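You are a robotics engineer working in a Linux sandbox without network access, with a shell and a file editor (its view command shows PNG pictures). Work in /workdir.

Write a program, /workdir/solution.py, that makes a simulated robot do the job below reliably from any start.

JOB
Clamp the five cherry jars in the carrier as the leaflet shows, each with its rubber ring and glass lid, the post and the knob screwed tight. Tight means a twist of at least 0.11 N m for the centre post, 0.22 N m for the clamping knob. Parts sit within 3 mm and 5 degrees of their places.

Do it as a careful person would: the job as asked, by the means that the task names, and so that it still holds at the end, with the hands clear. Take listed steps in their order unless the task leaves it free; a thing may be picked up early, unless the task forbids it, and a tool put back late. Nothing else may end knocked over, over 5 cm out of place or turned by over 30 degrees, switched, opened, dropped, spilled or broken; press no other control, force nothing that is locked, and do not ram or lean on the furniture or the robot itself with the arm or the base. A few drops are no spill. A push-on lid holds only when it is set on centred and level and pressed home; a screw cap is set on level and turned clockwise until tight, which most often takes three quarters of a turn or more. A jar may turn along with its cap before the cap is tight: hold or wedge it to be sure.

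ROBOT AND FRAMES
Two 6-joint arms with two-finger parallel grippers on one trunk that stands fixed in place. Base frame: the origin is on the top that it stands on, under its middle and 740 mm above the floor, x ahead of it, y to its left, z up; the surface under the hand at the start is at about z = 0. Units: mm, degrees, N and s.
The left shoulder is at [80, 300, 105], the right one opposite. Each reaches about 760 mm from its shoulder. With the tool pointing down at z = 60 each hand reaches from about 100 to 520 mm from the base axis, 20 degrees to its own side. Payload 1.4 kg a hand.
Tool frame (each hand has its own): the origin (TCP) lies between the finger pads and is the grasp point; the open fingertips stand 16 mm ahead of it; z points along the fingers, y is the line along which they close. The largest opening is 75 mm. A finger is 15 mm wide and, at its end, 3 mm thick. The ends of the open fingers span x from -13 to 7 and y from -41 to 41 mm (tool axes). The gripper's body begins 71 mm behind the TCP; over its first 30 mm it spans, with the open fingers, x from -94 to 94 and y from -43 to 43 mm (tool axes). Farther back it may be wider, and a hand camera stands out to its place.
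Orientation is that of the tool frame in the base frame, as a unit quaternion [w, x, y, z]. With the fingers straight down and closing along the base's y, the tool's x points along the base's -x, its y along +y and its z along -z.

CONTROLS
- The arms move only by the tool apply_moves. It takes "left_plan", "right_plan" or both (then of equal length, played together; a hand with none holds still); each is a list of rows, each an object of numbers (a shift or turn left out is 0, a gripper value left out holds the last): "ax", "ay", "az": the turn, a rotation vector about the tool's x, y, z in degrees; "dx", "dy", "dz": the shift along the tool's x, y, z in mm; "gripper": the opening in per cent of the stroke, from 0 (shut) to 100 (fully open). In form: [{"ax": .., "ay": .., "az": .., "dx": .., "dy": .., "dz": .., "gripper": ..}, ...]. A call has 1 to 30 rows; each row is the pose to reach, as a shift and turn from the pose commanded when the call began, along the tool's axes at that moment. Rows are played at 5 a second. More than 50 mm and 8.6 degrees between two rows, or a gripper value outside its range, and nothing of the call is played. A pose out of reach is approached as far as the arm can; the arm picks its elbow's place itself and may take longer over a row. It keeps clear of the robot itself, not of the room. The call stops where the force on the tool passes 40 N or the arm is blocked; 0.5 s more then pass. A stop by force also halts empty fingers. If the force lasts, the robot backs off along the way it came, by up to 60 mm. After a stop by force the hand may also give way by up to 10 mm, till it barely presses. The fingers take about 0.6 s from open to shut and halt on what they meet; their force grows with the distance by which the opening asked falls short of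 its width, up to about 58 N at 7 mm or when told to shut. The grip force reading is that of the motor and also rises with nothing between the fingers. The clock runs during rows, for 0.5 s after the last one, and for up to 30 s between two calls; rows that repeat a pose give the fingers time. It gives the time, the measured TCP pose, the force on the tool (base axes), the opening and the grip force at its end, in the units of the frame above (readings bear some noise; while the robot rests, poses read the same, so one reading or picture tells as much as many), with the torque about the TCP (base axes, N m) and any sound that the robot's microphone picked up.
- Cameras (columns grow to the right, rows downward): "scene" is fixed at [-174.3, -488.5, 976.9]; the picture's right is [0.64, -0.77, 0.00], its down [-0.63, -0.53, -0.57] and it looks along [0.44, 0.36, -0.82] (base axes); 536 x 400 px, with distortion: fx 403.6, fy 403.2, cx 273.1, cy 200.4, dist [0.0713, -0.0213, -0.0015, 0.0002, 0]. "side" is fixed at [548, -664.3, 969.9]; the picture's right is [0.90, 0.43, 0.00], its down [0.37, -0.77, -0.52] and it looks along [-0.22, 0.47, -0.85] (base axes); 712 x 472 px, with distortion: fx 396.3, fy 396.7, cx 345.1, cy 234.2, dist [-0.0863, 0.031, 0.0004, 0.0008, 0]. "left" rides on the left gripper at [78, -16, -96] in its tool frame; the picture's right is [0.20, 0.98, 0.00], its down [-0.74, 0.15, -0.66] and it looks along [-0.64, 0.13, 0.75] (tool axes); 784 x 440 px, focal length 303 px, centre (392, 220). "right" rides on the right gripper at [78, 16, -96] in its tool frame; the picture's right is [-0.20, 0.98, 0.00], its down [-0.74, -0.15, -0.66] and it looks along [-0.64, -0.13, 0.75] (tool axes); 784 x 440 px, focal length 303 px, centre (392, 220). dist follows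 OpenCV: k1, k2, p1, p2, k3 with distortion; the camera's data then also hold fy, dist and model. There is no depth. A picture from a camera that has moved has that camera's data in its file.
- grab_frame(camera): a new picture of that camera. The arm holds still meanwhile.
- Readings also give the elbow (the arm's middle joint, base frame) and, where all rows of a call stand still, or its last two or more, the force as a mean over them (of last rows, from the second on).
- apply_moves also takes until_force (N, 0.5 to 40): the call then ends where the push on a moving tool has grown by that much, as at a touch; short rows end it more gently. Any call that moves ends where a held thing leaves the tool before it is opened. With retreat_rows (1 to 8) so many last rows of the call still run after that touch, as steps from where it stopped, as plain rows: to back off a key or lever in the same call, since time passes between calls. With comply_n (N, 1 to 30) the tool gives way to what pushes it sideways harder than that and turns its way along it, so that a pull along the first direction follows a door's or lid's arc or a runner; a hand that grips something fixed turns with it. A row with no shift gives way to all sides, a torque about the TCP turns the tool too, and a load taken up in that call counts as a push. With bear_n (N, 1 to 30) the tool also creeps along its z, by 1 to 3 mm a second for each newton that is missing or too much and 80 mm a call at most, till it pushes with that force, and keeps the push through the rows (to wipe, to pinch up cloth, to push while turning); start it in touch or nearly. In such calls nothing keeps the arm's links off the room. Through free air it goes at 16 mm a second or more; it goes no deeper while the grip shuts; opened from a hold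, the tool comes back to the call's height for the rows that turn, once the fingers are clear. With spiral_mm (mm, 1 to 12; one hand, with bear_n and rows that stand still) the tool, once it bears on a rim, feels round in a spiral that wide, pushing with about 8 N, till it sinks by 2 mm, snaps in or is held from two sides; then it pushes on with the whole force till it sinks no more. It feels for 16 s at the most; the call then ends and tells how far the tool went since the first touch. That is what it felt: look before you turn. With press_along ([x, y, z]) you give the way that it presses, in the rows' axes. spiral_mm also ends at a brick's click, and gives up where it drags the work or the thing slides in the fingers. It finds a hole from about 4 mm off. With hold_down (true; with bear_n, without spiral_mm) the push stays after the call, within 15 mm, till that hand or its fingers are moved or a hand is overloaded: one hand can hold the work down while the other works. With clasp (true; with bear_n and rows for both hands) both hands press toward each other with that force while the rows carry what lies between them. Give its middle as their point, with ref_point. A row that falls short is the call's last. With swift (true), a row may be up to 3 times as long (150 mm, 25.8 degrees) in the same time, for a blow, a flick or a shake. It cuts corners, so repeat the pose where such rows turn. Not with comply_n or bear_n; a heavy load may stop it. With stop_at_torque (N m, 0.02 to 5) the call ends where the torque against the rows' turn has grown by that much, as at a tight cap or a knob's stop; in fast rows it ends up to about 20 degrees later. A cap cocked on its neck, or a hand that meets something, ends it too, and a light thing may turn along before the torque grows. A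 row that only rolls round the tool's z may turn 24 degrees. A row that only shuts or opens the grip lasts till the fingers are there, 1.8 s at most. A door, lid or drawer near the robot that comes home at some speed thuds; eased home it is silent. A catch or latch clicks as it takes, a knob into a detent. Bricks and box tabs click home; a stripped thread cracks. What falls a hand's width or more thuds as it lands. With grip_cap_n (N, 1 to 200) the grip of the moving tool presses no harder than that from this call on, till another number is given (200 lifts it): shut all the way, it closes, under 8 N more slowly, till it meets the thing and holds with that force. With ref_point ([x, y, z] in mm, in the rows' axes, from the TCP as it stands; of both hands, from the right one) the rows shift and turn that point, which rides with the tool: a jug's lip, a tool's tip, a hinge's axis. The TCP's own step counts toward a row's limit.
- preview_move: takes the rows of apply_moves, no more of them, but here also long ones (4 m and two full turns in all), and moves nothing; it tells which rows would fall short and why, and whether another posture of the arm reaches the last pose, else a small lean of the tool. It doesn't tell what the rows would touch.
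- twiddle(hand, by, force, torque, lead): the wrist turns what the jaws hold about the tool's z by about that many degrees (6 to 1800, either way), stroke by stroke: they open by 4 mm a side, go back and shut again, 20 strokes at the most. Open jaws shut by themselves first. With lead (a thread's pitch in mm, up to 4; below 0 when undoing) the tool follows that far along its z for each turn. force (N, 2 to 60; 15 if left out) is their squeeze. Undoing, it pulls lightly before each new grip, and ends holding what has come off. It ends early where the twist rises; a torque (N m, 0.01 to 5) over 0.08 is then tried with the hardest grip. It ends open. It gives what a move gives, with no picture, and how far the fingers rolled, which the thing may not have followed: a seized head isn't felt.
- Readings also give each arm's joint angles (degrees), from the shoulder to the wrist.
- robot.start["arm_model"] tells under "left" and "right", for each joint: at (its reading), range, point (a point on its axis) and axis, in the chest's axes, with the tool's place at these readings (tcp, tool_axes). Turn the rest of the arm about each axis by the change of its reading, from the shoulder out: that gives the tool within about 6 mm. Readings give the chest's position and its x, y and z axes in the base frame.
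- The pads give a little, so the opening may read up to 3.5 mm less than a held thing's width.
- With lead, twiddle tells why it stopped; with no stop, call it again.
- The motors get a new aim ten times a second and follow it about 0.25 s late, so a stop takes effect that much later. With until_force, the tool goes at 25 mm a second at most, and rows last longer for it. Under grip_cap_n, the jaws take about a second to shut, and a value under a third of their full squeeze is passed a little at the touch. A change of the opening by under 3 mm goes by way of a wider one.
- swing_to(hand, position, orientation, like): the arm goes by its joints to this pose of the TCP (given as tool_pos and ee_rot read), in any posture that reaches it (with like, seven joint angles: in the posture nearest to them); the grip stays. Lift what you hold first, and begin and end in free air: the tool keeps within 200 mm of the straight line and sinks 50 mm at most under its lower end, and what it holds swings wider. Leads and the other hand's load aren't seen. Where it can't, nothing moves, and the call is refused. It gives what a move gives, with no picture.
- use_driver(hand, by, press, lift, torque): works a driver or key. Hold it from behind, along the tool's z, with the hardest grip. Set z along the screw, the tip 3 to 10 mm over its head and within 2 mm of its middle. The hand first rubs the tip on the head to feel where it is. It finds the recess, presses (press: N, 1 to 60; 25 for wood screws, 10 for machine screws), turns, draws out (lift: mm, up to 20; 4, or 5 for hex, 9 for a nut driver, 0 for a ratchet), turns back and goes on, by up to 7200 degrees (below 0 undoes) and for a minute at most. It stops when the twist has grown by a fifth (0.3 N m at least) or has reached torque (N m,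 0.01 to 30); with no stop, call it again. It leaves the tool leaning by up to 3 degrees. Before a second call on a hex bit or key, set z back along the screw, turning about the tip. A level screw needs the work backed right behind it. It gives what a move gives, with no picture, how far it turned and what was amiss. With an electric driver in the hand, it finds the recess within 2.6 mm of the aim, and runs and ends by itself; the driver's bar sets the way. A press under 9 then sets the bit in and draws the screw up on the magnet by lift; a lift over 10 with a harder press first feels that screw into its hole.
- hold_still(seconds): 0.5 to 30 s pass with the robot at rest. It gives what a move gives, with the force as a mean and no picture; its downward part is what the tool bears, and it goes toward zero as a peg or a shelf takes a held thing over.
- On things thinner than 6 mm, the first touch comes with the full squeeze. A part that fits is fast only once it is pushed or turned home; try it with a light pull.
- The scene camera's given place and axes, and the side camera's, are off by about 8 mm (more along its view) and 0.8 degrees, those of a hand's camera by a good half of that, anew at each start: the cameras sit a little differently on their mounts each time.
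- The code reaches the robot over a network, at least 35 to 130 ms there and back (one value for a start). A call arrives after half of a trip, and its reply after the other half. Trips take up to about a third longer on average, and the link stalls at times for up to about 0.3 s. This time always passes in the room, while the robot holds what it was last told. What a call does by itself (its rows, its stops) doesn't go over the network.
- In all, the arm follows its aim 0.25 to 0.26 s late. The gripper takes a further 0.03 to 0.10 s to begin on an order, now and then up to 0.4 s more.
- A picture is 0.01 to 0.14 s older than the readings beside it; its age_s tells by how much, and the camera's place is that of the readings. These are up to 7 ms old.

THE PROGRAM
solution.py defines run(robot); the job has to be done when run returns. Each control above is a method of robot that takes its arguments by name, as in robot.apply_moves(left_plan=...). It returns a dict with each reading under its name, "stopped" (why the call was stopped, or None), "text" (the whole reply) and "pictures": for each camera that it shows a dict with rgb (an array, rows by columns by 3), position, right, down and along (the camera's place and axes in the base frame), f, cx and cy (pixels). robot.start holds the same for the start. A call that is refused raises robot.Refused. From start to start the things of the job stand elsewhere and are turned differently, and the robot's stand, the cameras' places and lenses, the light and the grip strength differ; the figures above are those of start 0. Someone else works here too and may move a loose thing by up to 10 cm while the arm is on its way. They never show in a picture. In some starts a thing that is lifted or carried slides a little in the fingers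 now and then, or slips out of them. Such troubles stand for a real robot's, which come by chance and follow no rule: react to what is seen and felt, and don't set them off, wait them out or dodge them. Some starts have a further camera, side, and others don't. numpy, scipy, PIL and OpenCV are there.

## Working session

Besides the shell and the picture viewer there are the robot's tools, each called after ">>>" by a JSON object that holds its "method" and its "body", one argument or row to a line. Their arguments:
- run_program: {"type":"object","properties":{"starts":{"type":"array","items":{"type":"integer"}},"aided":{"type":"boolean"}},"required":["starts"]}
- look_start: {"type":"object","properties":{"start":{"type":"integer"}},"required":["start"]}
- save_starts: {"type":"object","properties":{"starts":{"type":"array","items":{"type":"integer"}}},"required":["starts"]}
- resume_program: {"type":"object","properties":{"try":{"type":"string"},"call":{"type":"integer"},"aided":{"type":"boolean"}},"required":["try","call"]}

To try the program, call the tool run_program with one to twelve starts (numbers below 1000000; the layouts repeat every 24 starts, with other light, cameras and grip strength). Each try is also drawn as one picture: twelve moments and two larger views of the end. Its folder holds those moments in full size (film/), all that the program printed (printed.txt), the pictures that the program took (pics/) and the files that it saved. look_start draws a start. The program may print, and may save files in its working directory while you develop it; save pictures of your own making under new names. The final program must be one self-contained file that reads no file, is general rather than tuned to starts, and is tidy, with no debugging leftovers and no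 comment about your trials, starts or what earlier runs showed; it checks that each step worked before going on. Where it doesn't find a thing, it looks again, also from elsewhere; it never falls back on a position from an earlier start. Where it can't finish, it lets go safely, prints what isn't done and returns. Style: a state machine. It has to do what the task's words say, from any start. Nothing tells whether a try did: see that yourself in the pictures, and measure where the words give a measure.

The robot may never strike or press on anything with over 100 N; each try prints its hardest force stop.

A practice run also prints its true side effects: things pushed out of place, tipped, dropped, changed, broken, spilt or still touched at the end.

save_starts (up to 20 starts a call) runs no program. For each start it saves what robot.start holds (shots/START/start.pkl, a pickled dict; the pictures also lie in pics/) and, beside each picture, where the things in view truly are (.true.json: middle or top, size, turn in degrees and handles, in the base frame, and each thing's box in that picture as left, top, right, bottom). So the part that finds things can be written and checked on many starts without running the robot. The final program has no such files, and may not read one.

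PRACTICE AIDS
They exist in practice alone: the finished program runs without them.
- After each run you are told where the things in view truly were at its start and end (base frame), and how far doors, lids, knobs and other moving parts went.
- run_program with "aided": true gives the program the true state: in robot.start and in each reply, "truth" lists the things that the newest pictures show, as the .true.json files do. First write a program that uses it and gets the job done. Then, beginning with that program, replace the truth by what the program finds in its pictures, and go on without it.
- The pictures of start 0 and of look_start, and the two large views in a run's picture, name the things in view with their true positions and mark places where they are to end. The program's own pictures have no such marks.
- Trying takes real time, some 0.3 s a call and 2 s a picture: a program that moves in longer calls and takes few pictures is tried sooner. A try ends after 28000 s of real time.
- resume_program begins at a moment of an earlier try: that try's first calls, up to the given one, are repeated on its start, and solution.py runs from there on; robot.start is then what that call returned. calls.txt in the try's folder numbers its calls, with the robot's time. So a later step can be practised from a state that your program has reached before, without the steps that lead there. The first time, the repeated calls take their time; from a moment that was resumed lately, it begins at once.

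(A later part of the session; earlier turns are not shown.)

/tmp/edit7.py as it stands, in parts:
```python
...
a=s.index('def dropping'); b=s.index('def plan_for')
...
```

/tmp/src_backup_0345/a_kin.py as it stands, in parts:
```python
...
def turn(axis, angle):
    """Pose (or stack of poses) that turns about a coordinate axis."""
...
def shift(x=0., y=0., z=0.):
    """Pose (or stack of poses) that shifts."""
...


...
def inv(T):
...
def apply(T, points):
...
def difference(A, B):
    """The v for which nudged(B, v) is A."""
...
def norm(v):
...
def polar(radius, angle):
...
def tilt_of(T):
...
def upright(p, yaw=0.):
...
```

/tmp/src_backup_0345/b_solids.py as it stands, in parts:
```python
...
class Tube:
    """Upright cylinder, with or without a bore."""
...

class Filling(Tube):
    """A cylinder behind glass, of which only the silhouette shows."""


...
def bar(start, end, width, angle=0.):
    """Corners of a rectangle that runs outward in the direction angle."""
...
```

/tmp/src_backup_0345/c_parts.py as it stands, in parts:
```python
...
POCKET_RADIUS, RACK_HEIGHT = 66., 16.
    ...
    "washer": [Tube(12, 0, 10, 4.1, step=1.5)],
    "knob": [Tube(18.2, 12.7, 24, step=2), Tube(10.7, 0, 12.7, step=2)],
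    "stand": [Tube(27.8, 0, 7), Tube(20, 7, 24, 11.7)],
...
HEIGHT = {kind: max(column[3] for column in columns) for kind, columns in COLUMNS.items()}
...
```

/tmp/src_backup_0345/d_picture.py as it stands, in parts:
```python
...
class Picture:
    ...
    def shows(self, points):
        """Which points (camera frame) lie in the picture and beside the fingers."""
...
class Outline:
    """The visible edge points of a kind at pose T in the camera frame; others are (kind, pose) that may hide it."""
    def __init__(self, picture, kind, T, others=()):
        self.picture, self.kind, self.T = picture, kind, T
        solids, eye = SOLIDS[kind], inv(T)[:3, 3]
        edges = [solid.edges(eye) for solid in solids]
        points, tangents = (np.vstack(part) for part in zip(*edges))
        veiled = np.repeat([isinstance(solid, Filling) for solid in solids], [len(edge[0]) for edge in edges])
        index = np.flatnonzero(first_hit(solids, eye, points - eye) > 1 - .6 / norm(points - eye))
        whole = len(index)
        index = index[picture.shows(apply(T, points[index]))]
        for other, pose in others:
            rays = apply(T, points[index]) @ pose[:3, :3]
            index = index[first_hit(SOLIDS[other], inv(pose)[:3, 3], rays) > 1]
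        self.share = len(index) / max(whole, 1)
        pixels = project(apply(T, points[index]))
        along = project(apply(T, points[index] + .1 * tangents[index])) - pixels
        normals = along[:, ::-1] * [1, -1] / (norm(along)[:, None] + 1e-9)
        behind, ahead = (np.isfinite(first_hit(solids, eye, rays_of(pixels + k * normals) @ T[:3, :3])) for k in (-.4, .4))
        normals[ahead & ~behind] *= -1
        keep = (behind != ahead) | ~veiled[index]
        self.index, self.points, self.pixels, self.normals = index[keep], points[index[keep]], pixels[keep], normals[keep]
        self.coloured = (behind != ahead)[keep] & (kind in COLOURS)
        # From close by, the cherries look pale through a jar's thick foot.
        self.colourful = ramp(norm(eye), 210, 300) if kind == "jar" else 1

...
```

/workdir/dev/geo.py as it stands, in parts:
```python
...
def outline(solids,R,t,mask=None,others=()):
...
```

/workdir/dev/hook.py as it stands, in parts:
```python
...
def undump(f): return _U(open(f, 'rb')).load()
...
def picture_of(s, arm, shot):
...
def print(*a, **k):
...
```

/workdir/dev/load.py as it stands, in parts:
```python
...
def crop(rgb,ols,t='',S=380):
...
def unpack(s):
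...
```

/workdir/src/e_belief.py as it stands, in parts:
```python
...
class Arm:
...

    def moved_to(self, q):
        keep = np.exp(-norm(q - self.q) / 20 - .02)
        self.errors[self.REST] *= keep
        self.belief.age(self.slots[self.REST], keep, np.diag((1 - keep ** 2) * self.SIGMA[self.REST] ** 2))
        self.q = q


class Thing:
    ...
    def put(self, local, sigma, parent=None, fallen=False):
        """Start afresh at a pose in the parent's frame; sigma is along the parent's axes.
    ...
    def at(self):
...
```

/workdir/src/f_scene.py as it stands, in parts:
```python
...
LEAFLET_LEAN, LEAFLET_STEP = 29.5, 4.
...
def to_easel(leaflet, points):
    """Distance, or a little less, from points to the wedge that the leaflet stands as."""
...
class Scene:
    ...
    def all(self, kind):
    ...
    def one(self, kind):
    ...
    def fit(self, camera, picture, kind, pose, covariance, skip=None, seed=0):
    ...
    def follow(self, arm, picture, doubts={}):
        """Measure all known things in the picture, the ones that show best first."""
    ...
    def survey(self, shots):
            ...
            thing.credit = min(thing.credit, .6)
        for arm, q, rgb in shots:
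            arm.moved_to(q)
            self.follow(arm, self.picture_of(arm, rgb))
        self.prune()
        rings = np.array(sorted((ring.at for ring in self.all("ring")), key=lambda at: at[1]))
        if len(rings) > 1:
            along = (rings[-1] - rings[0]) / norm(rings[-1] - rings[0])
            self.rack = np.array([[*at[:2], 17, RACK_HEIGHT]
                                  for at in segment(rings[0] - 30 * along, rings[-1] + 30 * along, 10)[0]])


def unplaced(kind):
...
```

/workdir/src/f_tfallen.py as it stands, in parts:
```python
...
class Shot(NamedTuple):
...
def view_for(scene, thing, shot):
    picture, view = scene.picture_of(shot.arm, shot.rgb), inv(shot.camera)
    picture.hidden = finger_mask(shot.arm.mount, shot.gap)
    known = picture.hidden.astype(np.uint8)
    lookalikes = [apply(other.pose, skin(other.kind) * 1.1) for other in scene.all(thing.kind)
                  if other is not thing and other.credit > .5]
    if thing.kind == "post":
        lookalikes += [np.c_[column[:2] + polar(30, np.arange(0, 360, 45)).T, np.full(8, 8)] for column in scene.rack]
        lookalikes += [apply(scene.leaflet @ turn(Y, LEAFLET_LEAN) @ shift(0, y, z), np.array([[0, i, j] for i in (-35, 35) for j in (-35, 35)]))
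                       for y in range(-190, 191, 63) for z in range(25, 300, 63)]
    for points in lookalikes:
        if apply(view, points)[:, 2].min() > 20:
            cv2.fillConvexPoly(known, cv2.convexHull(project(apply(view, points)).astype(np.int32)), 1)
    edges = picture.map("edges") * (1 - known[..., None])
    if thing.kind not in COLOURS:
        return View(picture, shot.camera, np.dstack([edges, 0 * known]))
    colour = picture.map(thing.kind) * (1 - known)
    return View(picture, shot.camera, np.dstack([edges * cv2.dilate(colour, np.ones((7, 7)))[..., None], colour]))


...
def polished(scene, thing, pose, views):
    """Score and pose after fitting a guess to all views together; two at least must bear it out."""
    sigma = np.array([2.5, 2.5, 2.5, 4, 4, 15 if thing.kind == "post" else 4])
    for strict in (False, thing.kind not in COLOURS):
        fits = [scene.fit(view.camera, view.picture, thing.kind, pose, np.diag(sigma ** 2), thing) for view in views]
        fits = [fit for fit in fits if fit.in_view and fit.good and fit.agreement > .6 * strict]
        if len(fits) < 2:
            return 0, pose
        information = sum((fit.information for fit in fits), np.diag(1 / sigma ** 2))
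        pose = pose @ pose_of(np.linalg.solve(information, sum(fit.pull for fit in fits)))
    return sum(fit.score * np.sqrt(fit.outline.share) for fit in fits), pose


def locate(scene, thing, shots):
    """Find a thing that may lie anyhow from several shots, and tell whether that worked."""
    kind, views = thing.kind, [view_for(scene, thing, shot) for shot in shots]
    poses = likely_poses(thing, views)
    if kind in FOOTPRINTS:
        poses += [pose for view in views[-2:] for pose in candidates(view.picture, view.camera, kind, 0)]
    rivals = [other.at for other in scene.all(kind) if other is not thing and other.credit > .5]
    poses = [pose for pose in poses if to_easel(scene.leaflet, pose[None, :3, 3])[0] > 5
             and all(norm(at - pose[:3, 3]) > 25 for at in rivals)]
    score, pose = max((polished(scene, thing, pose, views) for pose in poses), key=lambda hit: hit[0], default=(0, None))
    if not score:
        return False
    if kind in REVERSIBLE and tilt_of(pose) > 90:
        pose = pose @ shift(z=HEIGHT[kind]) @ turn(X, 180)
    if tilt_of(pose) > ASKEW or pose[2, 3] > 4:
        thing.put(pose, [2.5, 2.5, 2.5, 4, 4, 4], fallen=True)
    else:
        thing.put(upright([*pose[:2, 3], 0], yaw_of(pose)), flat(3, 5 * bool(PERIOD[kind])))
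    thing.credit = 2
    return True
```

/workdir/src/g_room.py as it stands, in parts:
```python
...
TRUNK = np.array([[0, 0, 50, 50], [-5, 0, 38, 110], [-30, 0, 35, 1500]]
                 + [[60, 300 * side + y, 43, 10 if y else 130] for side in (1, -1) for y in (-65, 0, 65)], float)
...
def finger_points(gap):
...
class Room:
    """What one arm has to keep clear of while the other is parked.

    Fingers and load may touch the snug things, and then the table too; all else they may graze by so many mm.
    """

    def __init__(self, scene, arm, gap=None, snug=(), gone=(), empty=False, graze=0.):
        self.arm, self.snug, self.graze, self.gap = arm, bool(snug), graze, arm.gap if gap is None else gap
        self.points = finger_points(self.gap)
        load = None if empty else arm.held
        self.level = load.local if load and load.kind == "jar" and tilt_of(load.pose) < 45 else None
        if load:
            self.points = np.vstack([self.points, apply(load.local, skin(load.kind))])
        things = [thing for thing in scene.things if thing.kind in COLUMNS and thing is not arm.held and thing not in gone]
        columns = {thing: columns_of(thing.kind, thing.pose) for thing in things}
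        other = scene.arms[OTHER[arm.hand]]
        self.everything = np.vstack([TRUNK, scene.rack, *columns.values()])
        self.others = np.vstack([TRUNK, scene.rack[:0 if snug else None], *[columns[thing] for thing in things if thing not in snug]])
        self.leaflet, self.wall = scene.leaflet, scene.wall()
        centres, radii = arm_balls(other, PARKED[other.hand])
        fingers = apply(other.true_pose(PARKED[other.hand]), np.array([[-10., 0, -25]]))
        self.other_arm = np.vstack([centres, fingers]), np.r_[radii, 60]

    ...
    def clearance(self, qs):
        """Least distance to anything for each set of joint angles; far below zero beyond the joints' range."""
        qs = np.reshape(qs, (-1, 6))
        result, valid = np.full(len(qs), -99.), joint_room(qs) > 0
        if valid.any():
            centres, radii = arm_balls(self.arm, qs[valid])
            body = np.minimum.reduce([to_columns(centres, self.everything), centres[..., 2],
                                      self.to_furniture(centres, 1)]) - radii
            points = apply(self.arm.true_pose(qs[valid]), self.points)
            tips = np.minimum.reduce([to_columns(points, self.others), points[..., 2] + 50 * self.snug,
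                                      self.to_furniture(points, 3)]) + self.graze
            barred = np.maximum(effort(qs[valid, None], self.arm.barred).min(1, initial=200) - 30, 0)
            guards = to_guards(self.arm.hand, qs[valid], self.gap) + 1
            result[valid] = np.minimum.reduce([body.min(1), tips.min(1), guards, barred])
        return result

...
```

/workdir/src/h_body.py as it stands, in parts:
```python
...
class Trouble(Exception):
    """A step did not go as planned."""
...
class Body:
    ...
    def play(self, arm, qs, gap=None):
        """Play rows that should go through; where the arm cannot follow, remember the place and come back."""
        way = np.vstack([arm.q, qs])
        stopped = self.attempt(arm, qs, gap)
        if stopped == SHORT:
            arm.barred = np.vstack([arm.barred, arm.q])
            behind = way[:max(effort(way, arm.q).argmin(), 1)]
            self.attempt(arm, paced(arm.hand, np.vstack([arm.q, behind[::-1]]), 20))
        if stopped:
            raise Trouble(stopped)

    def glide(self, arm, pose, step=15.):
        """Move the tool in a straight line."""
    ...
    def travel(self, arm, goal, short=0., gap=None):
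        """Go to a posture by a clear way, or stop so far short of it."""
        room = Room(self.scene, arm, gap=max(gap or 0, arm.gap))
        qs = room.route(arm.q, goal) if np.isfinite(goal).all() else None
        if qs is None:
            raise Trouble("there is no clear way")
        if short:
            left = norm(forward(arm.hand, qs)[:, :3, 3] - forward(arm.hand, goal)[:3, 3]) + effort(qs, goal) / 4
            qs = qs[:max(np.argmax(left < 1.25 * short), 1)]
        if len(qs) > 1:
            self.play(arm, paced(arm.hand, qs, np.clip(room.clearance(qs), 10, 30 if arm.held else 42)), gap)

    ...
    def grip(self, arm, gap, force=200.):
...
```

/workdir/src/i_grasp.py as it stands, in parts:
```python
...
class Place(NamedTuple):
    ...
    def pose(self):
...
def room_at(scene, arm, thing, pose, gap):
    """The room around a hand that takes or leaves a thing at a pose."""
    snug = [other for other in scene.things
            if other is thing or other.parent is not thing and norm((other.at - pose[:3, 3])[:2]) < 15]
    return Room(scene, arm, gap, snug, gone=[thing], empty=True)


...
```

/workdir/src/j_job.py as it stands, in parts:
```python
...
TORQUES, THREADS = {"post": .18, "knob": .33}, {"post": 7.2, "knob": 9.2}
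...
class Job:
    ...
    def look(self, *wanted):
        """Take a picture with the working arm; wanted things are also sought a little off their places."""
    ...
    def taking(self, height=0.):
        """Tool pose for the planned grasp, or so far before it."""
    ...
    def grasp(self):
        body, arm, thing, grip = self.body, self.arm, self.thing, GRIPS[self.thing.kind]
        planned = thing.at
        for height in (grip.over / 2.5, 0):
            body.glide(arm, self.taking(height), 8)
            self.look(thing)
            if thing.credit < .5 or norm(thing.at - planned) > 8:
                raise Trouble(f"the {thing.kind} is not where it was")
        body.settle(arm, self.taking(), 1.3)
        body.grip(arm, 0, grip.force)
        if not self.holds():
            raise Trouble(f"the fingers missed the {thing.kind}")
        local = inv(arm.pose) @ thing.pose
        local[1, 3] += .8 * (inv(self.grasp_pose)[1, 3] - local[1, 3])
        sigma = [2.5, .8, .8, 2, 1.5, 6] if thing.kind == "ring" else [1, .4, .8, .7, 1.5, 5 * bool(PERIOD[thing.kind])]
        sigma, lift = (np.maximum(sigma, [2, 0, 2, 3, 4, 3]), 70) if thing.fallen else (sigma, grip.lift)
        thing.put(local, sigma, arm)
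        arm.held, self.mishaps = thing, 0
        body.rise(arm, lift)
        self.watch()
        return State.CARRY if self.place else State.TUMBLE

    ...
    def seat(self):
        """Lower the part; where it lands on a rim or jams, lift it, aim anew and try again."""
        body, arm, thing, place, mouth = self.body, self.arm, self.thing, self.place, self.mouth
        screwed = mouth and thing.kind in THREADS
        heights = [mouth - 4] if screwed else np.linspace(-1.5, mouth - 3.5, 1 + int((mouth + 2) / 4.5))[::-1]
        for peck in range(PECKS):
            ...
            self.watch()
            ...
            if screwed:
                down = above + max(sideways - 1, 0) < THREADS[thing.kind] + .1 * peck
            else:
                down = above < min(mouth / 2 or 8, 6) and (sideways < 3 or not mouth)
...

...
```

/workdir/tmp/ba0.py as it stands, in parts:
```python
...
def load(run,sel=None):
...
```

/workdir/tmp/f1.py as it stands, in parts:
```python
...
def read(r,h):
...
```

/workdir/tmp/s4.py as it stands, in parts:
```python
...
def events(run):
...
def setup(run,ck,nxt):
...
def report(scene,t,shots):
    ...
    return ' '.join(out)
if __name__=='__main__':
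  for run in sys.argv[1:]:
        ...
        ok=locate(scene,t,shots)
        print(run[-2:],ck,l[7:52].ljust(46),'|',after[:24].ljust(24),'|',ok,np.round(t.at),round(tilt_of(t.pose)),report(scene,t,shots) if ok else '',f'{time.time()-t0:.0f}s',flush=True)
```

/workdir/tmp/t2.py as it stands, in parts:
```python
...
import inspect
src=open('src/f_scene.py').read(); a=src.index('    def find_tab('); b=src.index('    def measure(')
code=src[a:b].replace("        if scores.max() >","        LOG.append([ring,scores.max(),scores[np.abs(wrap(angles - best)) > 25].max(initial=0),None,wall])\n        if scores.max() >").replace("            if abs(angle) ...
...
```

```bash
cd /workdir && cp -r src /tmp/src_backup_0540 && cat /tmp/edit1.py | head -12; cat > /tmp/e2.py <<'EOF'
def sub(path, old, new):
    s = open('/workdir/src/' + path).read()
    assert s.count(old) == 1, (path, s.count(old), old)
    open('/workdir/src/' + path, 'w').write(s.replace(old, new))
EOF
cat > /tmp/e3.py <<'EOF'
exec(open('/tmp/e2.py').read())
sub('g_room.py', '''    Fingers and load may touch the snug things, and then the table too; all else they may graze by so many mm.
    """

    def __init__(self, scene, arm, gap=None, snug=(), gone=(), empty=False, graze=0.):
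        self.arm, self.snug, self.graze, self.gap = arm, bool(snug), graze, arm.gap if gap is None else gap
        self.points = finger_points(self.gap)
''', '''    Fingers and load may touch the snug things and what is lower than floor; all else they may graze by so many mm.
    """

    def __init__(self, scene, arm, *gaps, snug=(), gone=(), empty=False, floor=0., graze=0.):
        gaps = gaps or [arm.gap]
        self.arm, self.floor, self.graze, self.gap = arm, floor, graze, max(gaps)
        self.points = np.vstack([finger_points(gap) for gap in gaps])
''')
sub('g_room.py', '''        self.others = np.vstack([TRUNK, scene.rack[:0 if snug else None], *[columns[thing] for thing in things if thing not in snug]])
''', '''        others = np.vstack([TRUNK, scene.rack, *[columns[thing] for thing in things if thing not in snug]])
        self.others = others[others[:, 3] > floor]
''')
sub('g_room.py', 'points[..., 2] + 50 * self.snug,', 'points[..., 2] + 50 * (self.floor > 0),')
sub('h_body.py', 'room = Room(self.scene, arm, gap=max(gap or 0, arm.gap))', 'room = Room(self.scene, arm, *{arm.gap, gap or arm.gap})')
sub('i_grasp.py', 'return Room(scene, arm, gap, snug, gone=[thing], empty=True)', 'return Room(scene, arm, gap, snug=snug, gone=[thing], empty=True, floor=max(pose[2, 3], 0) + 5)')
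sub('f_scene.py', '[[*at[:2], 17, RACK_HEIGHT]', '[[*at[:2], 19, RACK_HEIGHT]')
sub('j_job.py', '''        planned = thing.at
        for height in (grip.over / 2.5, 0):
            body.glide(arm, self.taking(height), 8)
            self.look(thing)
''', '''        planned, bore = thing.at, arm.bears
        for height in (grip.over / 2.5, 0):
            body.glide(arm, self.taking(height), 8)
            if norm(difference(arm.pose, self.taking(height))[:3]) + (arm.bears - bore) / 2 > 11:
                arm.bar()
                raise Trouble(f"the hand does not get to the {thing.kind}")
            self.look(thing)
''')
sub('h_body.py', 'arm.barred = np.vstack([arm.barred, arm.q])', 'arm.bar()')
sub('e_belief.py', '''    def moved_to(self, q):''', '''    def bar(self):
        """Keep away from the present posture from now on."""
        self.barred = np.vstack([self.barred, self.q])

    def moved_to(self, q):''')
sub('j_job.py', '''                down = above + max(sideways - 1, 0) < THREADS[thing.kind] + .1 * peck
''', '''                down = above + np.clip(sideways - 1, 0, 1) < THREADS[thing.kind] + .1 * peck and sideways < 4
''')
sub('f_tfallen.py', '''    if thing.kind == "post":
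        lookalikes += [np.c_[column[:2] + polar(30, np.arange(0, 360, 45)).T, np.full(8, 8)] for column in scene.rack]
        lookalikes += [apply(scene.leaflet @ turn(Y, LEAFLET_LEAN) @ shift(0, y, z), np.array([[0, i, j] for i in (-35, 35) for j in (-35, 35)]))
                       for y in range(-190, 191, 63) for z in range(25, 300, 63)]
''', '''    if thing.kind in ("post", "washer"):
        lookalikes += [np.c_[column[:2] + polar(30, np.arange(0, 360, 45)).T, np.full(8, 8)] for column in scene.rack]
        sheet, tile = scene.leaflet @ turn(Y, LEAFLET_LEAN), np.array([[0, y, z] for y in (-35, 35) for z in (-35, 35)])
        lookalikes += [apply(sheet, tile + [0, y, z]) for y in range(-190, 191, 63) for z in range(25, 300, 63)]
''')
sub('f_tfallen.py', '''    return sum(fit.score * np.sqrt(fit.outline.share) for fit in fits), pose
''', '''    rivals = [other.at for other in scene.all(thing.kind) if other is not thing and other.credit > .5]
    vacant = to_easel(scene.leaflet, pose[None, :3, 3])[0] > 5 and all(norm(at - pose[:3, 3]) > 25 for at in rivals)
    vivid = thing.kind == "jar" or np.mean([fit.colour for fit in fits]) > .47
    return vacant * vivid * sum(fit.score * np.sqrt(fit.outline.share) for fit in fits), pose
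''')
sub('f_tfallen.py', '''    rivals = [other.at for other in scene.all(kind) if other is not thing and other.credit > .5]
    poses = [pose for pose in poses if to_easel(scene.leaflet, pose[None, :3, 3])[0] > 5
             and all(norm(at - pose[:3, 3]) > 25 for at in rivals)]
''', '''    flip = shift(z=HEIGHT[kind]) @ turn(X, 180)
    if kind in ("knob", "star"):
        poses += [pose @ flip for pose in poses]
''')
sub('f_tfallen.py', 'pose = pose @ shift(z=HEIGHT[kind]) @ turn(X, 180)', 'pose = pose @ flip')
EOF
python /tmp/e3.py && grep -n "Room(" src/*.py && cat > tmp/s7.py <<'EOF'
exec(open('tmp/s4.py').read().split("if __name__")[0])
MAXS=int(sys.argv[2]) if len(sys.argv)>2 else 1
for run,kind in eval(sys.argv[1]):
    for ck,nxt,l,after in events(run):
        if kind not in l: continue
        scene,t,shots=setup(run,ck,nxt); t0=time.time()
        ok=locate(scene,t,shots)
        print(run[-2:],ck,l[7:52].ljust(46),'|',ok,np.round(t.at),round(tilt_of(t.pose)),report(scene,t,shots) if ok else '',f'{time.time()-t0:.0f}s',flush=True)
EOF
timeout 500 python tmp/s7.py "[('026_start%d'%s,'washer') for s in (73,74,76,80,85)]+[('026_start%d'%s,'knob') for s in (75,79,87)]+[('026_start88','ring')]"; timeout 300 python tmp/s7.py "[('026_start78','knob')]" 40
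```

```text
import re
def sub(path, old, new, count=1):
    s = open(path).read()
    assert s.count(old) >= 1, (path, old)
    assert count != 1 or s.count(old) == 1, (path, old, s.count(old))
    open(path, 'w').write(s.replace(old, new))

# ---- belief
sub('src/e_belief.py', '''        """Start afresh at a pose in the parent's frame; sigma is along the parent's axes."""
        self.local, self.parent = local, parent
''', '''        """Start afresh at a pose in the parent's frame; sigma is along the parent's axes.

src/h_body.py:96:        room = Room(self.scene, arm, *{arm.gap, gap or arm.gap})
src/h_body.py:110:        qs, room = arm.joints_for(ends), Room(self.scene, arm)
src/i_grasp.py:131:    return Room(scene, arm, gap, snug=snug, gone=[thing], empty=True, floor=max(pose[2, 3], 0) + 5)
src/i_grasp.py:146:    room = Room(scene, arm, release_gap(thing.kind), gone=[thing], empty=True, graze=4.5)
src/i_grasp.py:234:    kind, room, best, found = thing.kind, Room(scene, arm, release_gap(thing.kind), empty=True), 0, None
src/i_grasp.py:282:    tables = {arm: merits(Room(scene, arm, OPEN), tools, [0]) * liking for arm in scene.arms.values()}
src/j_job.py:144:        room = np.minimum(joint_room(qs), Room(self.scene, self.arm).clearance(qs) / 2)
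73 756 washer 3 True [427 323 34] tilt 37 fallen      | False [240. 160.   0.] 0  2s
74 663 washer 3 True [485 -73 24] tilt 30 fallen      | False [ 254. -142.    0.] 0  2s
76 685 washer 3 True [485 148 9] tilt 50 fallen       | False [384. -48.   0.] 0  2s
80 758 washer 3 True [488 231 8] tilt 44 fallen       | True [322.  36.   0.] 0 - 0.91/0.86/0.95/1.0 0.84/0.45/0.77/1.0 3s
85 797 washer 3 True [379 -114 45] tilt 41 fallen     | False [ 258. -279.    0.] 0  3s
75 911 knob 3 True [280 -59 92] tilt 39 fallen        | True [279. -59.  92.] 36 0.92/0.73/0.74/1.0 0.76/0.65/0.59/0.9 0.46/0.46/0.27/1.0 6s
79 725 knob 3 True [313 -16 98] tilt 74 fallen        | True [313. -16.  98.] 74 - 0.59/0.83/0.77/0.7 0.66/0.71/0.64/1.0 3s
87 713 knob 3 True [278 -211 0] tilt 0 flat           | True [ 278. -211.    0.] 0 - 0.93/0.61/0.63/1.0 0.89/0.53/0.71/1.0 4s
88 362 ring 3 True [503 169 15] tilt 1 fallen         | True [340.  10.  43.] 57 0.55/0.46/0.45/0.6 0.62/0.64/0.53/0.6 0.14/0.33/0.19/0.5 3s
78 994 knob 3 False [255 271 0] tilt 0 fallen         | False [255. 271.   0.] 0  3s
78 997 knob 4 False [255 271 0] tilt 0 fallen         | False [255. 271.   0.] 0  4s
78 1000 knob 5 False [255 271 0] tilt 0 fallen         | False [255. 271.   0.] 0  5s
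78 1002 knob 5 False [255 271 0] tilt 0 fallen         | False [255. 271.   0.] 0  5s
78 1005 knob 5 False [255 271 0] tilt 0 fallen         | False [255. 271.   0.] 0  5s
78 1008 knob 5 False [255 271 0] tilt 0 fallen         | False [255. 271.   0.] 0  6s
78 1010 knob 5 False [255 271 0] tilt 0 fallen         | False [255. 271.   0.] 0  6s
78 1012 knob 5 True [258 227 21] tilt 92 fallen        | False [255. 271.   0.] 0  6s
78 1052 knob 5 False [258 227 21] tilt 92 fallen       | False [258. 227.  21.] 92  4s
78 1055 knob 5 False [258 227 21] tilt 92 fallen       | False [258. 227.  21.] 92  5s
78 1057 knob 5 False [258 227 21] tilt 92 fallen       | False [258. 227.  21.] 92  6s
78 1060 knob 5 False [258 227 21] tilt 92 fallen       | False [258. 227.  21.] 92  5s
78 1063 knob 5 False [258 227 21] tilt 92 fallen       | False [258. 227.  21.] 92  5s
78 1066 knob 5 False [258 227 21] tilt 92 fallen       | False [258. 227.  21.] 92  4s
78 1069 knob 5 False [258 227 21] tilt 92 fallen       | False [258. 227.  21.] 92  4s
78 1071 knob 5 True [126 12 2] tilt 7 fallen           | True [126.  12.   2.] 7 0.42/0.34/0.26/0.5 - 0.43/0.30/0.35/0.8 - 0.66/0.74/0.55/1.0 5s
```

```bash
cd /workdir && cat > tmp/s8.py <<'EOF'
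exec(open('dev/load.py').read())
# crops round the job's thing: run, look numbers, kind
ims=[]
for run,ns,kind in eval(sys.argv[1]):
    fs=sorted(glob.glob(f'runs/{run}/look*.pkl'))
    for n in ns:
        f=next(f for f in fs if int(f[-8:-4])>=n); k=int(f[-8:-4])
        sc,h,s,tag=undump(f)[:4]; s=unpack(s); arm=sc.arms[h]; pic=sc.picture_of(arm,s); t=sc.one(kind)
        sc.follow(arm,pic)
        o=Outline(pic,kind,inv(arm.camera)@t.pose)
        if len(o.points)>5:
            s2=(255*(s/255.)**.5).astype(np.uint8)
            ims.append(crop(s2,[o],f'{run[-2:]} {k} {tag}',S=265))
sheet(ims,6,'tmp/a.png')
EOF
timeout 200 python tmp/s8.py "[('026_start87',[716,718,720,722,724,727,731,733,736,739,741,743],'knob'),('026_start78',[1075,1078,1080,1082,1084,1087,1091,1093,1097,1184,1188,1192],'knob'),('026_start87',[690,692,694,696,699,701],'knob')]"
```

```text
(no output)
```

View /workdir/tmp/a.png

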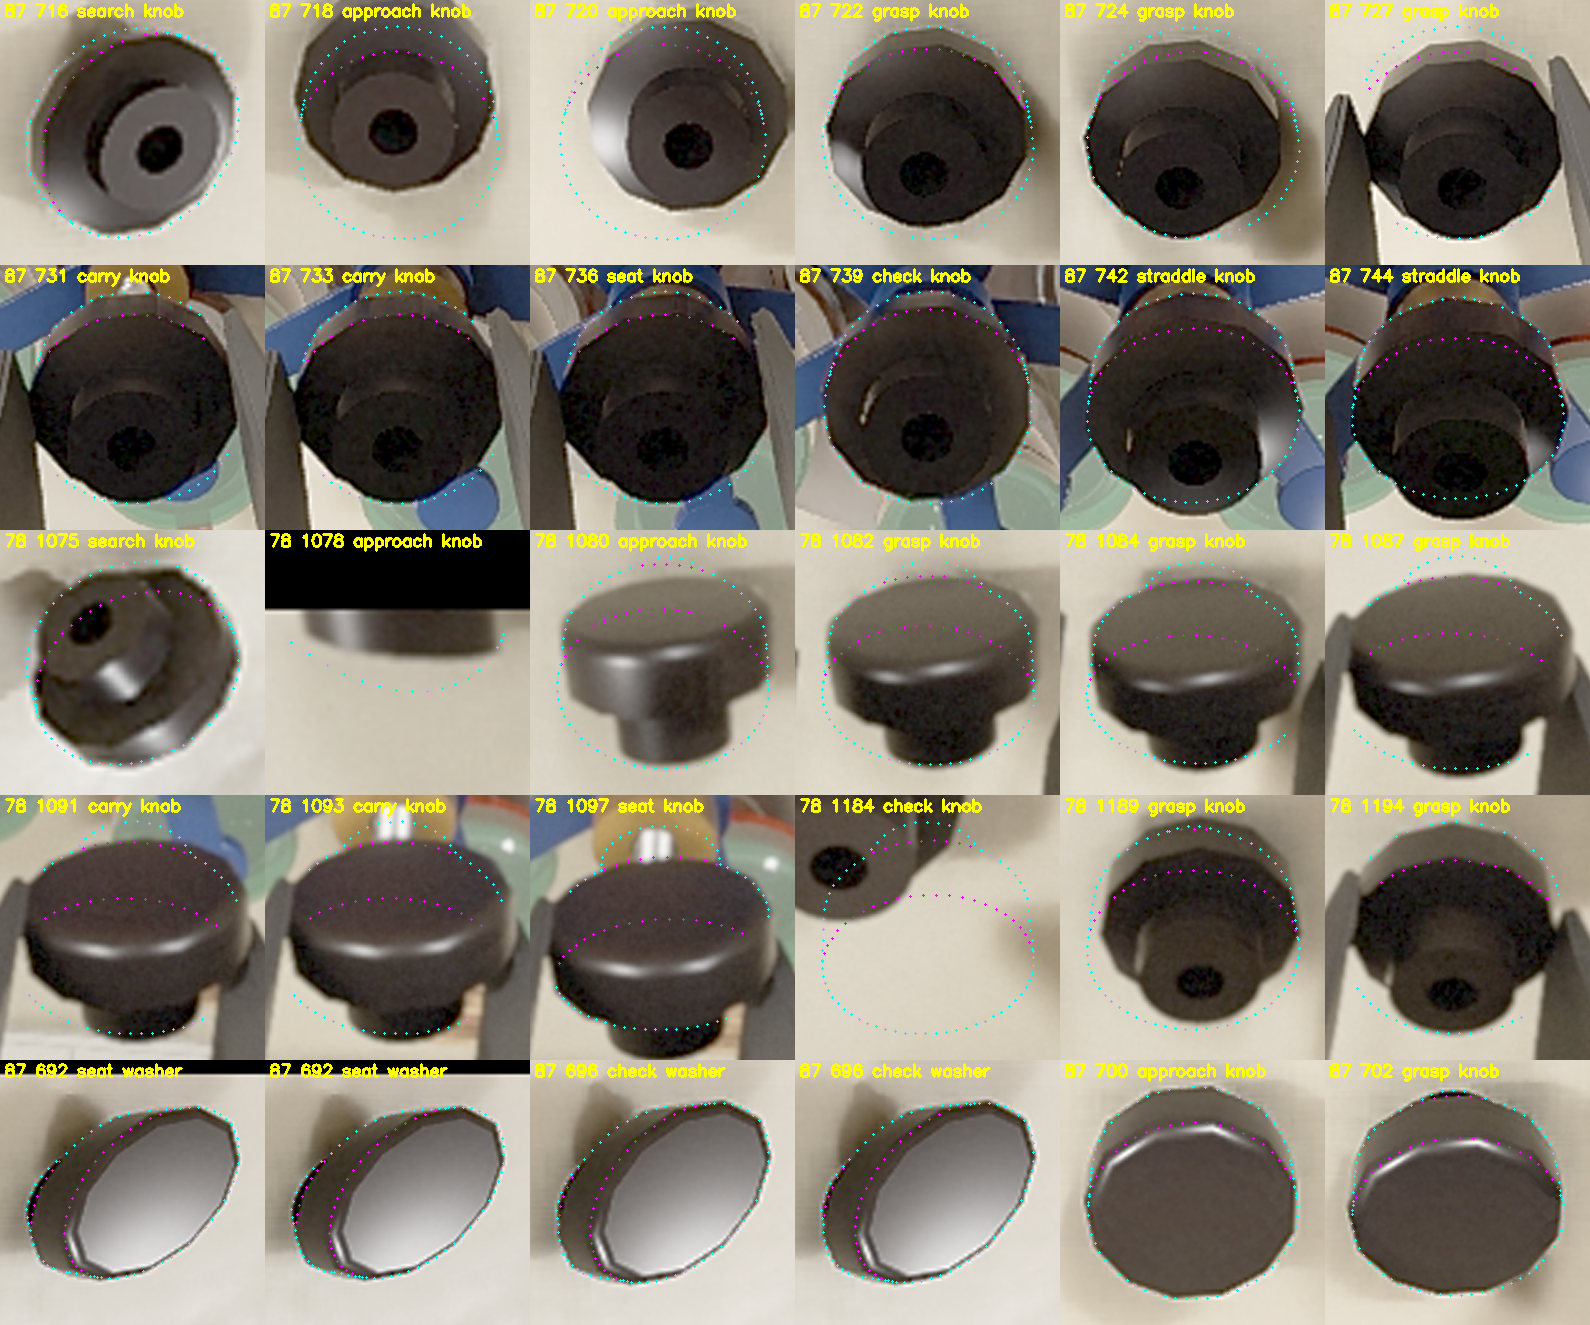

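```bash
cd /workdir && cat > /tmp/e3.py <<'EOF'
exec(open('/tmp/e2.py').read())
sub('c_parts.py', 'Tube(10.7, 0, 12.7, step=2)]', 'Plain(10.7, 0, 12.7, step=2)]')
s=open('/workdir/src/c_parts.py').read().replace('Filling(','Plain('); open('/workdir/src/c_parts.py','w').write(s)
sub('b_solids.py', '''class Filling(Tube):
    """A cylinder behind glass, of which only the silhouette shows."""''', '''class Plain(Tube):
    """A cylinder that is black or behind glass, so that only its silhouette shows."""''')
sub('d_picture.py', 'isinstance(solid, Filling)', 'isinstance(solid, Plain)')
EOF
python /tmp/e3.py; grep -rn Filling src dev tmp/*.py | head -3
cat > tmp/s9.py <<'EOF'
exec(open('dev/load.py').read())
# locate from chosen looks; draws the best few
def shots_of(run,ns):
    fs=sorted(glob.glob(f'runs/{run}/look*.pkl')); out=[]
    for n in ns:
        f=next(f for f in fs if int(f[-8:-4])>=n); sc,h,s,tag=undump(f)[:4]; arm=sc.arms[h]; s=unpack(s)
        sc.follow(arm,sc.picture_of(arm,s))
        out.append(Shot(arm,arm.gap,arm.camera,s))
    return sc,out
ims=[]
for run,ns,kind,near in eval(sys.argv[1]):
    sc,shots=shots_of(run,ns); t=sc.one(kind); t.put(upright([*near,0]),unplaced(kind),fallen=True); t.credit=0
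    log=[]; _p=polished
    def polished(*a):
        r=_p(*a); log.append(r); return r
    ok=locate(sc,t,shots); polished=_p
    log.sort(key=lambda r:-r[0])
    print(run,ns,ok,' | '.join(f'{s:.2f} {np.round(p[:3,3])} t{tilt_of(p):.0f}' for s,p in log[:40] if s)[:400])
    row=[]
    for sh in shots:
        pic=sc.picture_of(sh.arm,sh.rgb); o=Outline(pic,kind,inv(sh.camera)@t.pose)
        row.append(crop((255*(sh.rgb/255.)**.5).astype(np.uint8),[o],run[-2:],S=265) if len(o.points)>5 else np.zeros((265,265,3),np.uint8))
    ims+=row+[np.zeros((265,265,3),np.uint8)]*(6-len(row))
sheet(ims,6,'tmp/a.png')
EOF
timeout 300 python tmp/s9.py "[('026_start87',[711,713,715],'knob',(278,-211)),('026_start87',[711,713,715,718,720],'knob',(278,-211)),('026_start78',[1071,1074,1080,1082],'knob',(126,12)),('026_start79',[723,725,728,731,733],'knob',(313,-16)),('026_start75',[909,911,913,916,918],'knob',(280,-59))]"
```

```text
dev/dims.py:9:     jar=[Filling(g.jr,g.jz0,g.jz1),Filling(g.jn,g.jz1,g.jz2),Glass(g.gr,0,g.gz),Glass(g.gn,g.gz,g.gh)],
026_start87 [711, 713, 715] True 3.48 [ 278. -211.  -11.] t2 | 3.47 [ 278. -211.  -11.] t2 | 3.47 [ 277. -210.   25.] t178 | 3.47 [ 278. -211.  -11.] t2 | 3.46 [ 277. -210.   25.] t177 | 3.46 [ 277. -210.   25.] t178 | 3.46 [ 277. -210.   25.] t178 | 3.46 [ 277. -210.   25.] t178 | 3.46 [ 277. -210.   26.] t178 | 3.45 [ 278. -211.  -11.] t2 | 3.44 [ 277. -210.   25.] t178 | 3.44 [ 277. -210.   25.] t178 | 3.43 [ 278. -211.  -11.]
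026_start87 [711, 713, 715, 718, 720] True 7.06 [ 277. -210.   26.] t177 | 7.06 [ 277. -210.   26.] t177 | 7.06 [ 277. -210.   26.] t177 | 7.05 [ 278. -211.  -11.] t3 | 7.05 [ 278. -211.  -11.] t3 | 7.04 [ 278. -211.  -11.] t3 | 7.04 [ 278. -211.  -11.] t3 | 7.04 [ 277. -210.   26.] t177 | 7.03 [ 277. -210.   26.] t177 | 7.03 [ 277. -210.   26.] t177 | 7.03 [ 277. -210.   26.] t177 | 7.03 [ 277. -210.   26.] t177 | 7.02 [ 278. -211.  -11.]
026_start78 [1071, 1074, 1080, 1082] True 4.47 [140.   1.  20.] t96 | 4.42 [140.   1.  20.] t96 | 3.83 [136.   5.  33.] t141 | 3.77 [136.   5.  33.] t141 | 3.68 [136.   5.  33.] t143 | 2.49 [120.  17.   3.] t31 | 1.90 [125.  12.  37.] t173
026_start79 [723, 725, 728, 731, 733] True 6.66 [313. -17.  98.] t74 | 6.65 [313. -17.  98.] t73 | 6.64 [313. -17.  98.] t73 | 6.61 [313. -17.  98.] t73 | 6.60 [313. -17.  98.] t73 | 6.59 [313. -17.  98.] t74 | 6.58 [313. -17.  98.] t73 | 5.67 [284. -37. 109.] t107 | 5.65 [284. -37. 109.] t107 | 5.61 [284. -37. 109.] t107 | 5.57 [284. -38. 110.] t109 | 5.28 [318. -22.  92.] t60 | 5.13 [318. -22.  92.] t61 | 5.06 [287. -30. 110.] t119 | 5.0
026_start75 [909, 911, 913, 916, 918] True 5.55 [279. -58.  91.] t36 | 5.54 [274. -59.  88.] t22 | 5.52 [278. -57.  91.] t36 | 5.37 [277. -57.  88.] t30 | 5.31 [261. -68. 116.] t141 | 5.24 [265. -70. 122.] t154 | 5.12 [266. -70. 122.] t155 | 4.83 [279. -58.  91.] t36 | 4.78 [260. -68. 120.] t143 | 4.78 [262. -69. 120.] t145 | 4.77 [262. -69. 120.] t145 | 4.77 [262. -69. 120.] t145 | 4.74 [279. -58.  91.] t37 | 4.73 [280. -59.  91.] t37 | 4
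```

View /workdir/tmp/a.png

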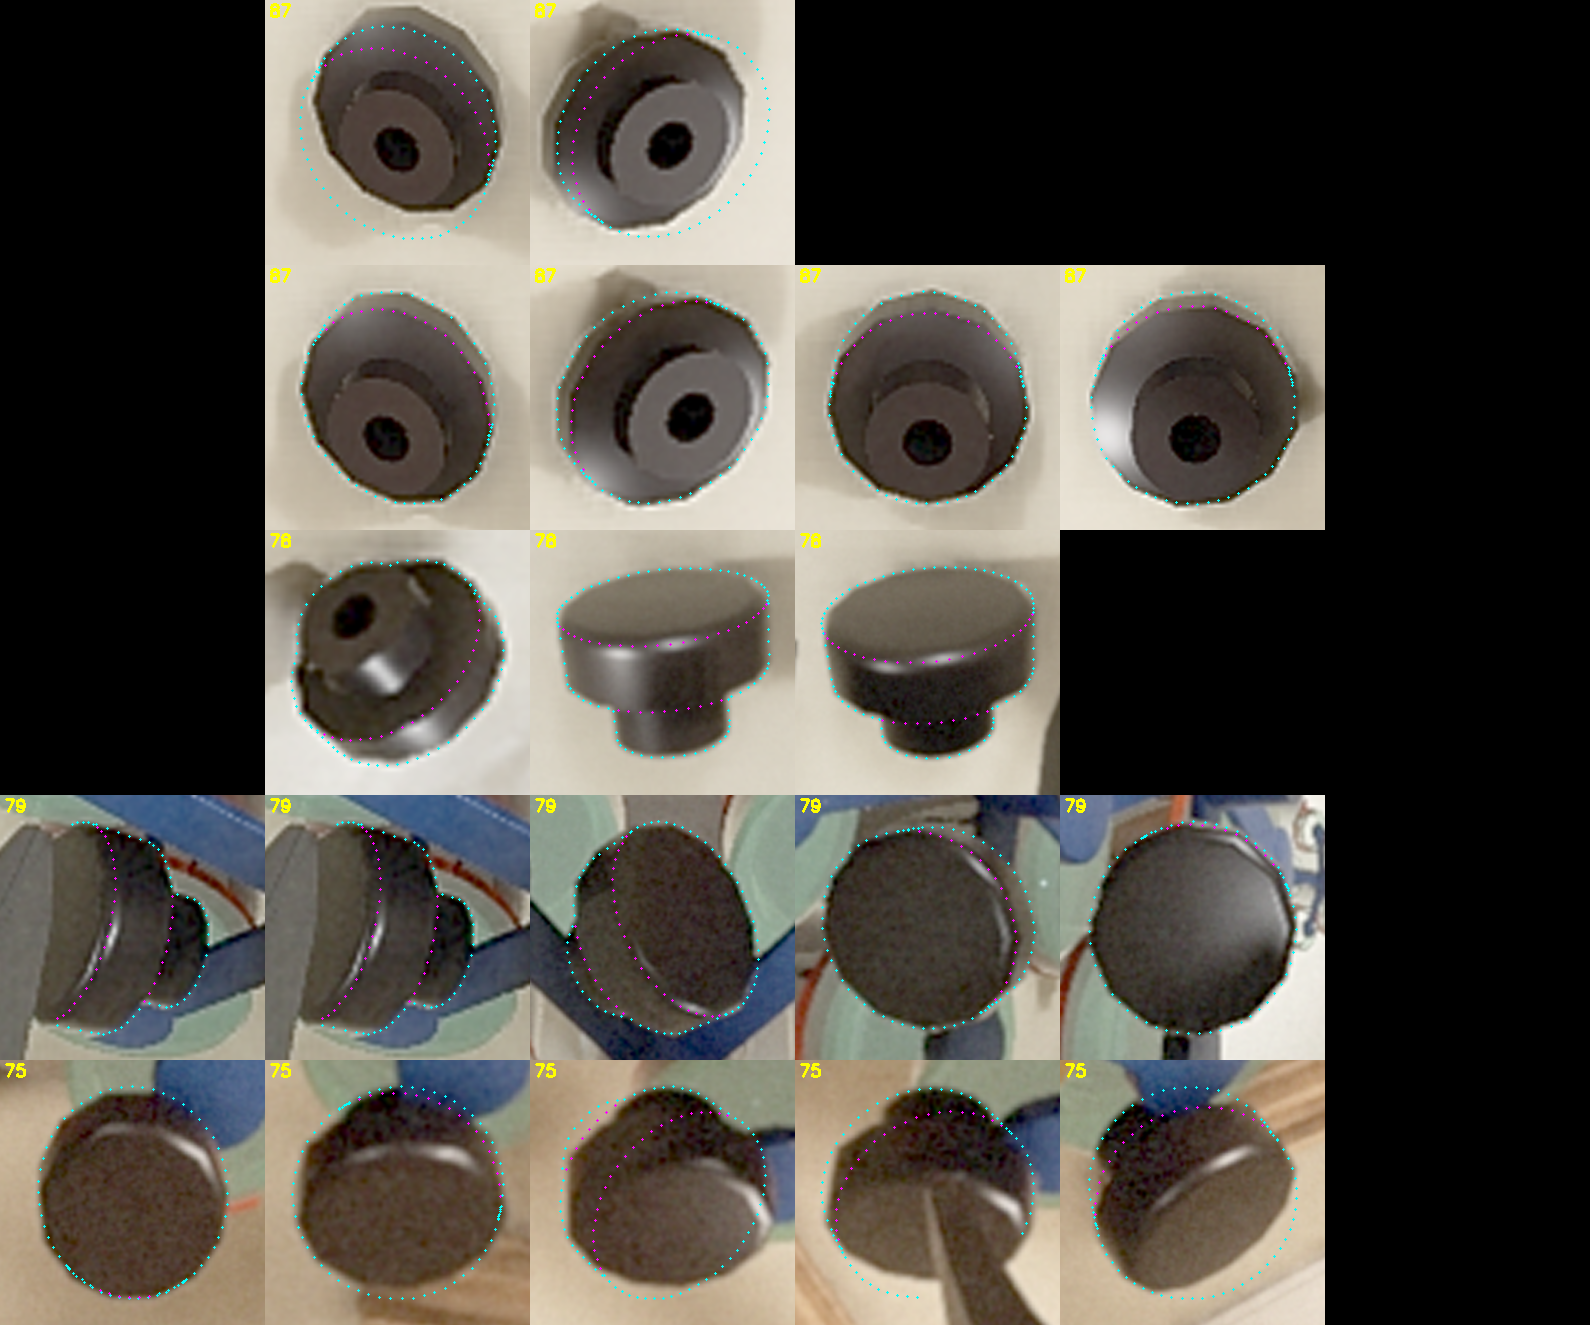

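```bash
cd /workdir; ls; ls dev tmp | head -100; wc -l src/*.py
```

```text
dev
pics
runs
shots
solution.py
src
start0
tmp
dev:
ba.py
base0.py
bot0.py
build.py
dims.py
e1.py
geo.py
hook.py
kin.py
load.py
show.py
slides.py
tr.py
vis0.py
viz.py
x.py
x1.py
x2.py
x3.py

tmp:
a.png
b.png
b1.png
b1.py
b2.py
b3.py
ba0.py
ba1.py
ba2.pkl
ba2.py
ba3.pkl
ba3.py
c.png
c1.py
cams24.pkl
col0.py
d1.py
dim.pkl
e1.py
e1_0.pkl
e1_1.pkl
e2.py
e3.py
e4.py
err.py
f1.py
f2.py
fallen_post.pkl
fallen_ring.pkl
fing.pkl
fing.py
g1.py
h1.py
h2.py
h2_0.pkl
h2_1.pkl
h3.py
j1.py
j2.py
j3.py
j4.py
k1.py
k2.py
kin0.py
l1.py
lay
leaf.py
m1.py
m2.py
m3.py
m4.py
mean_left.png
mean_right.png
mon.txt
n1.py
n10.py
n11.py
n12.py
n13.py
n14.py
n15.py
n2.py
n3.py
n4.py
n5.py
n6.py
n7.py
n8.py
n9.py
o0
o0.txt
o1
o1.txt
o2.txt
p1.py
p2.py
p2a.txt
p2b.txt
   168 src/a_kin.py
    94 src/b_solids.py
    42 src/c_parts.py
   294 src/d_picture.py
   178 src/e_belief.py
   315 src/f_scene.py
   147 src/f_tfallen.py
   211 src/g_room.py
   120 src/h_body.py
   308 src/i_grasp.py
   478 src/j_job.py
  2355 total
```

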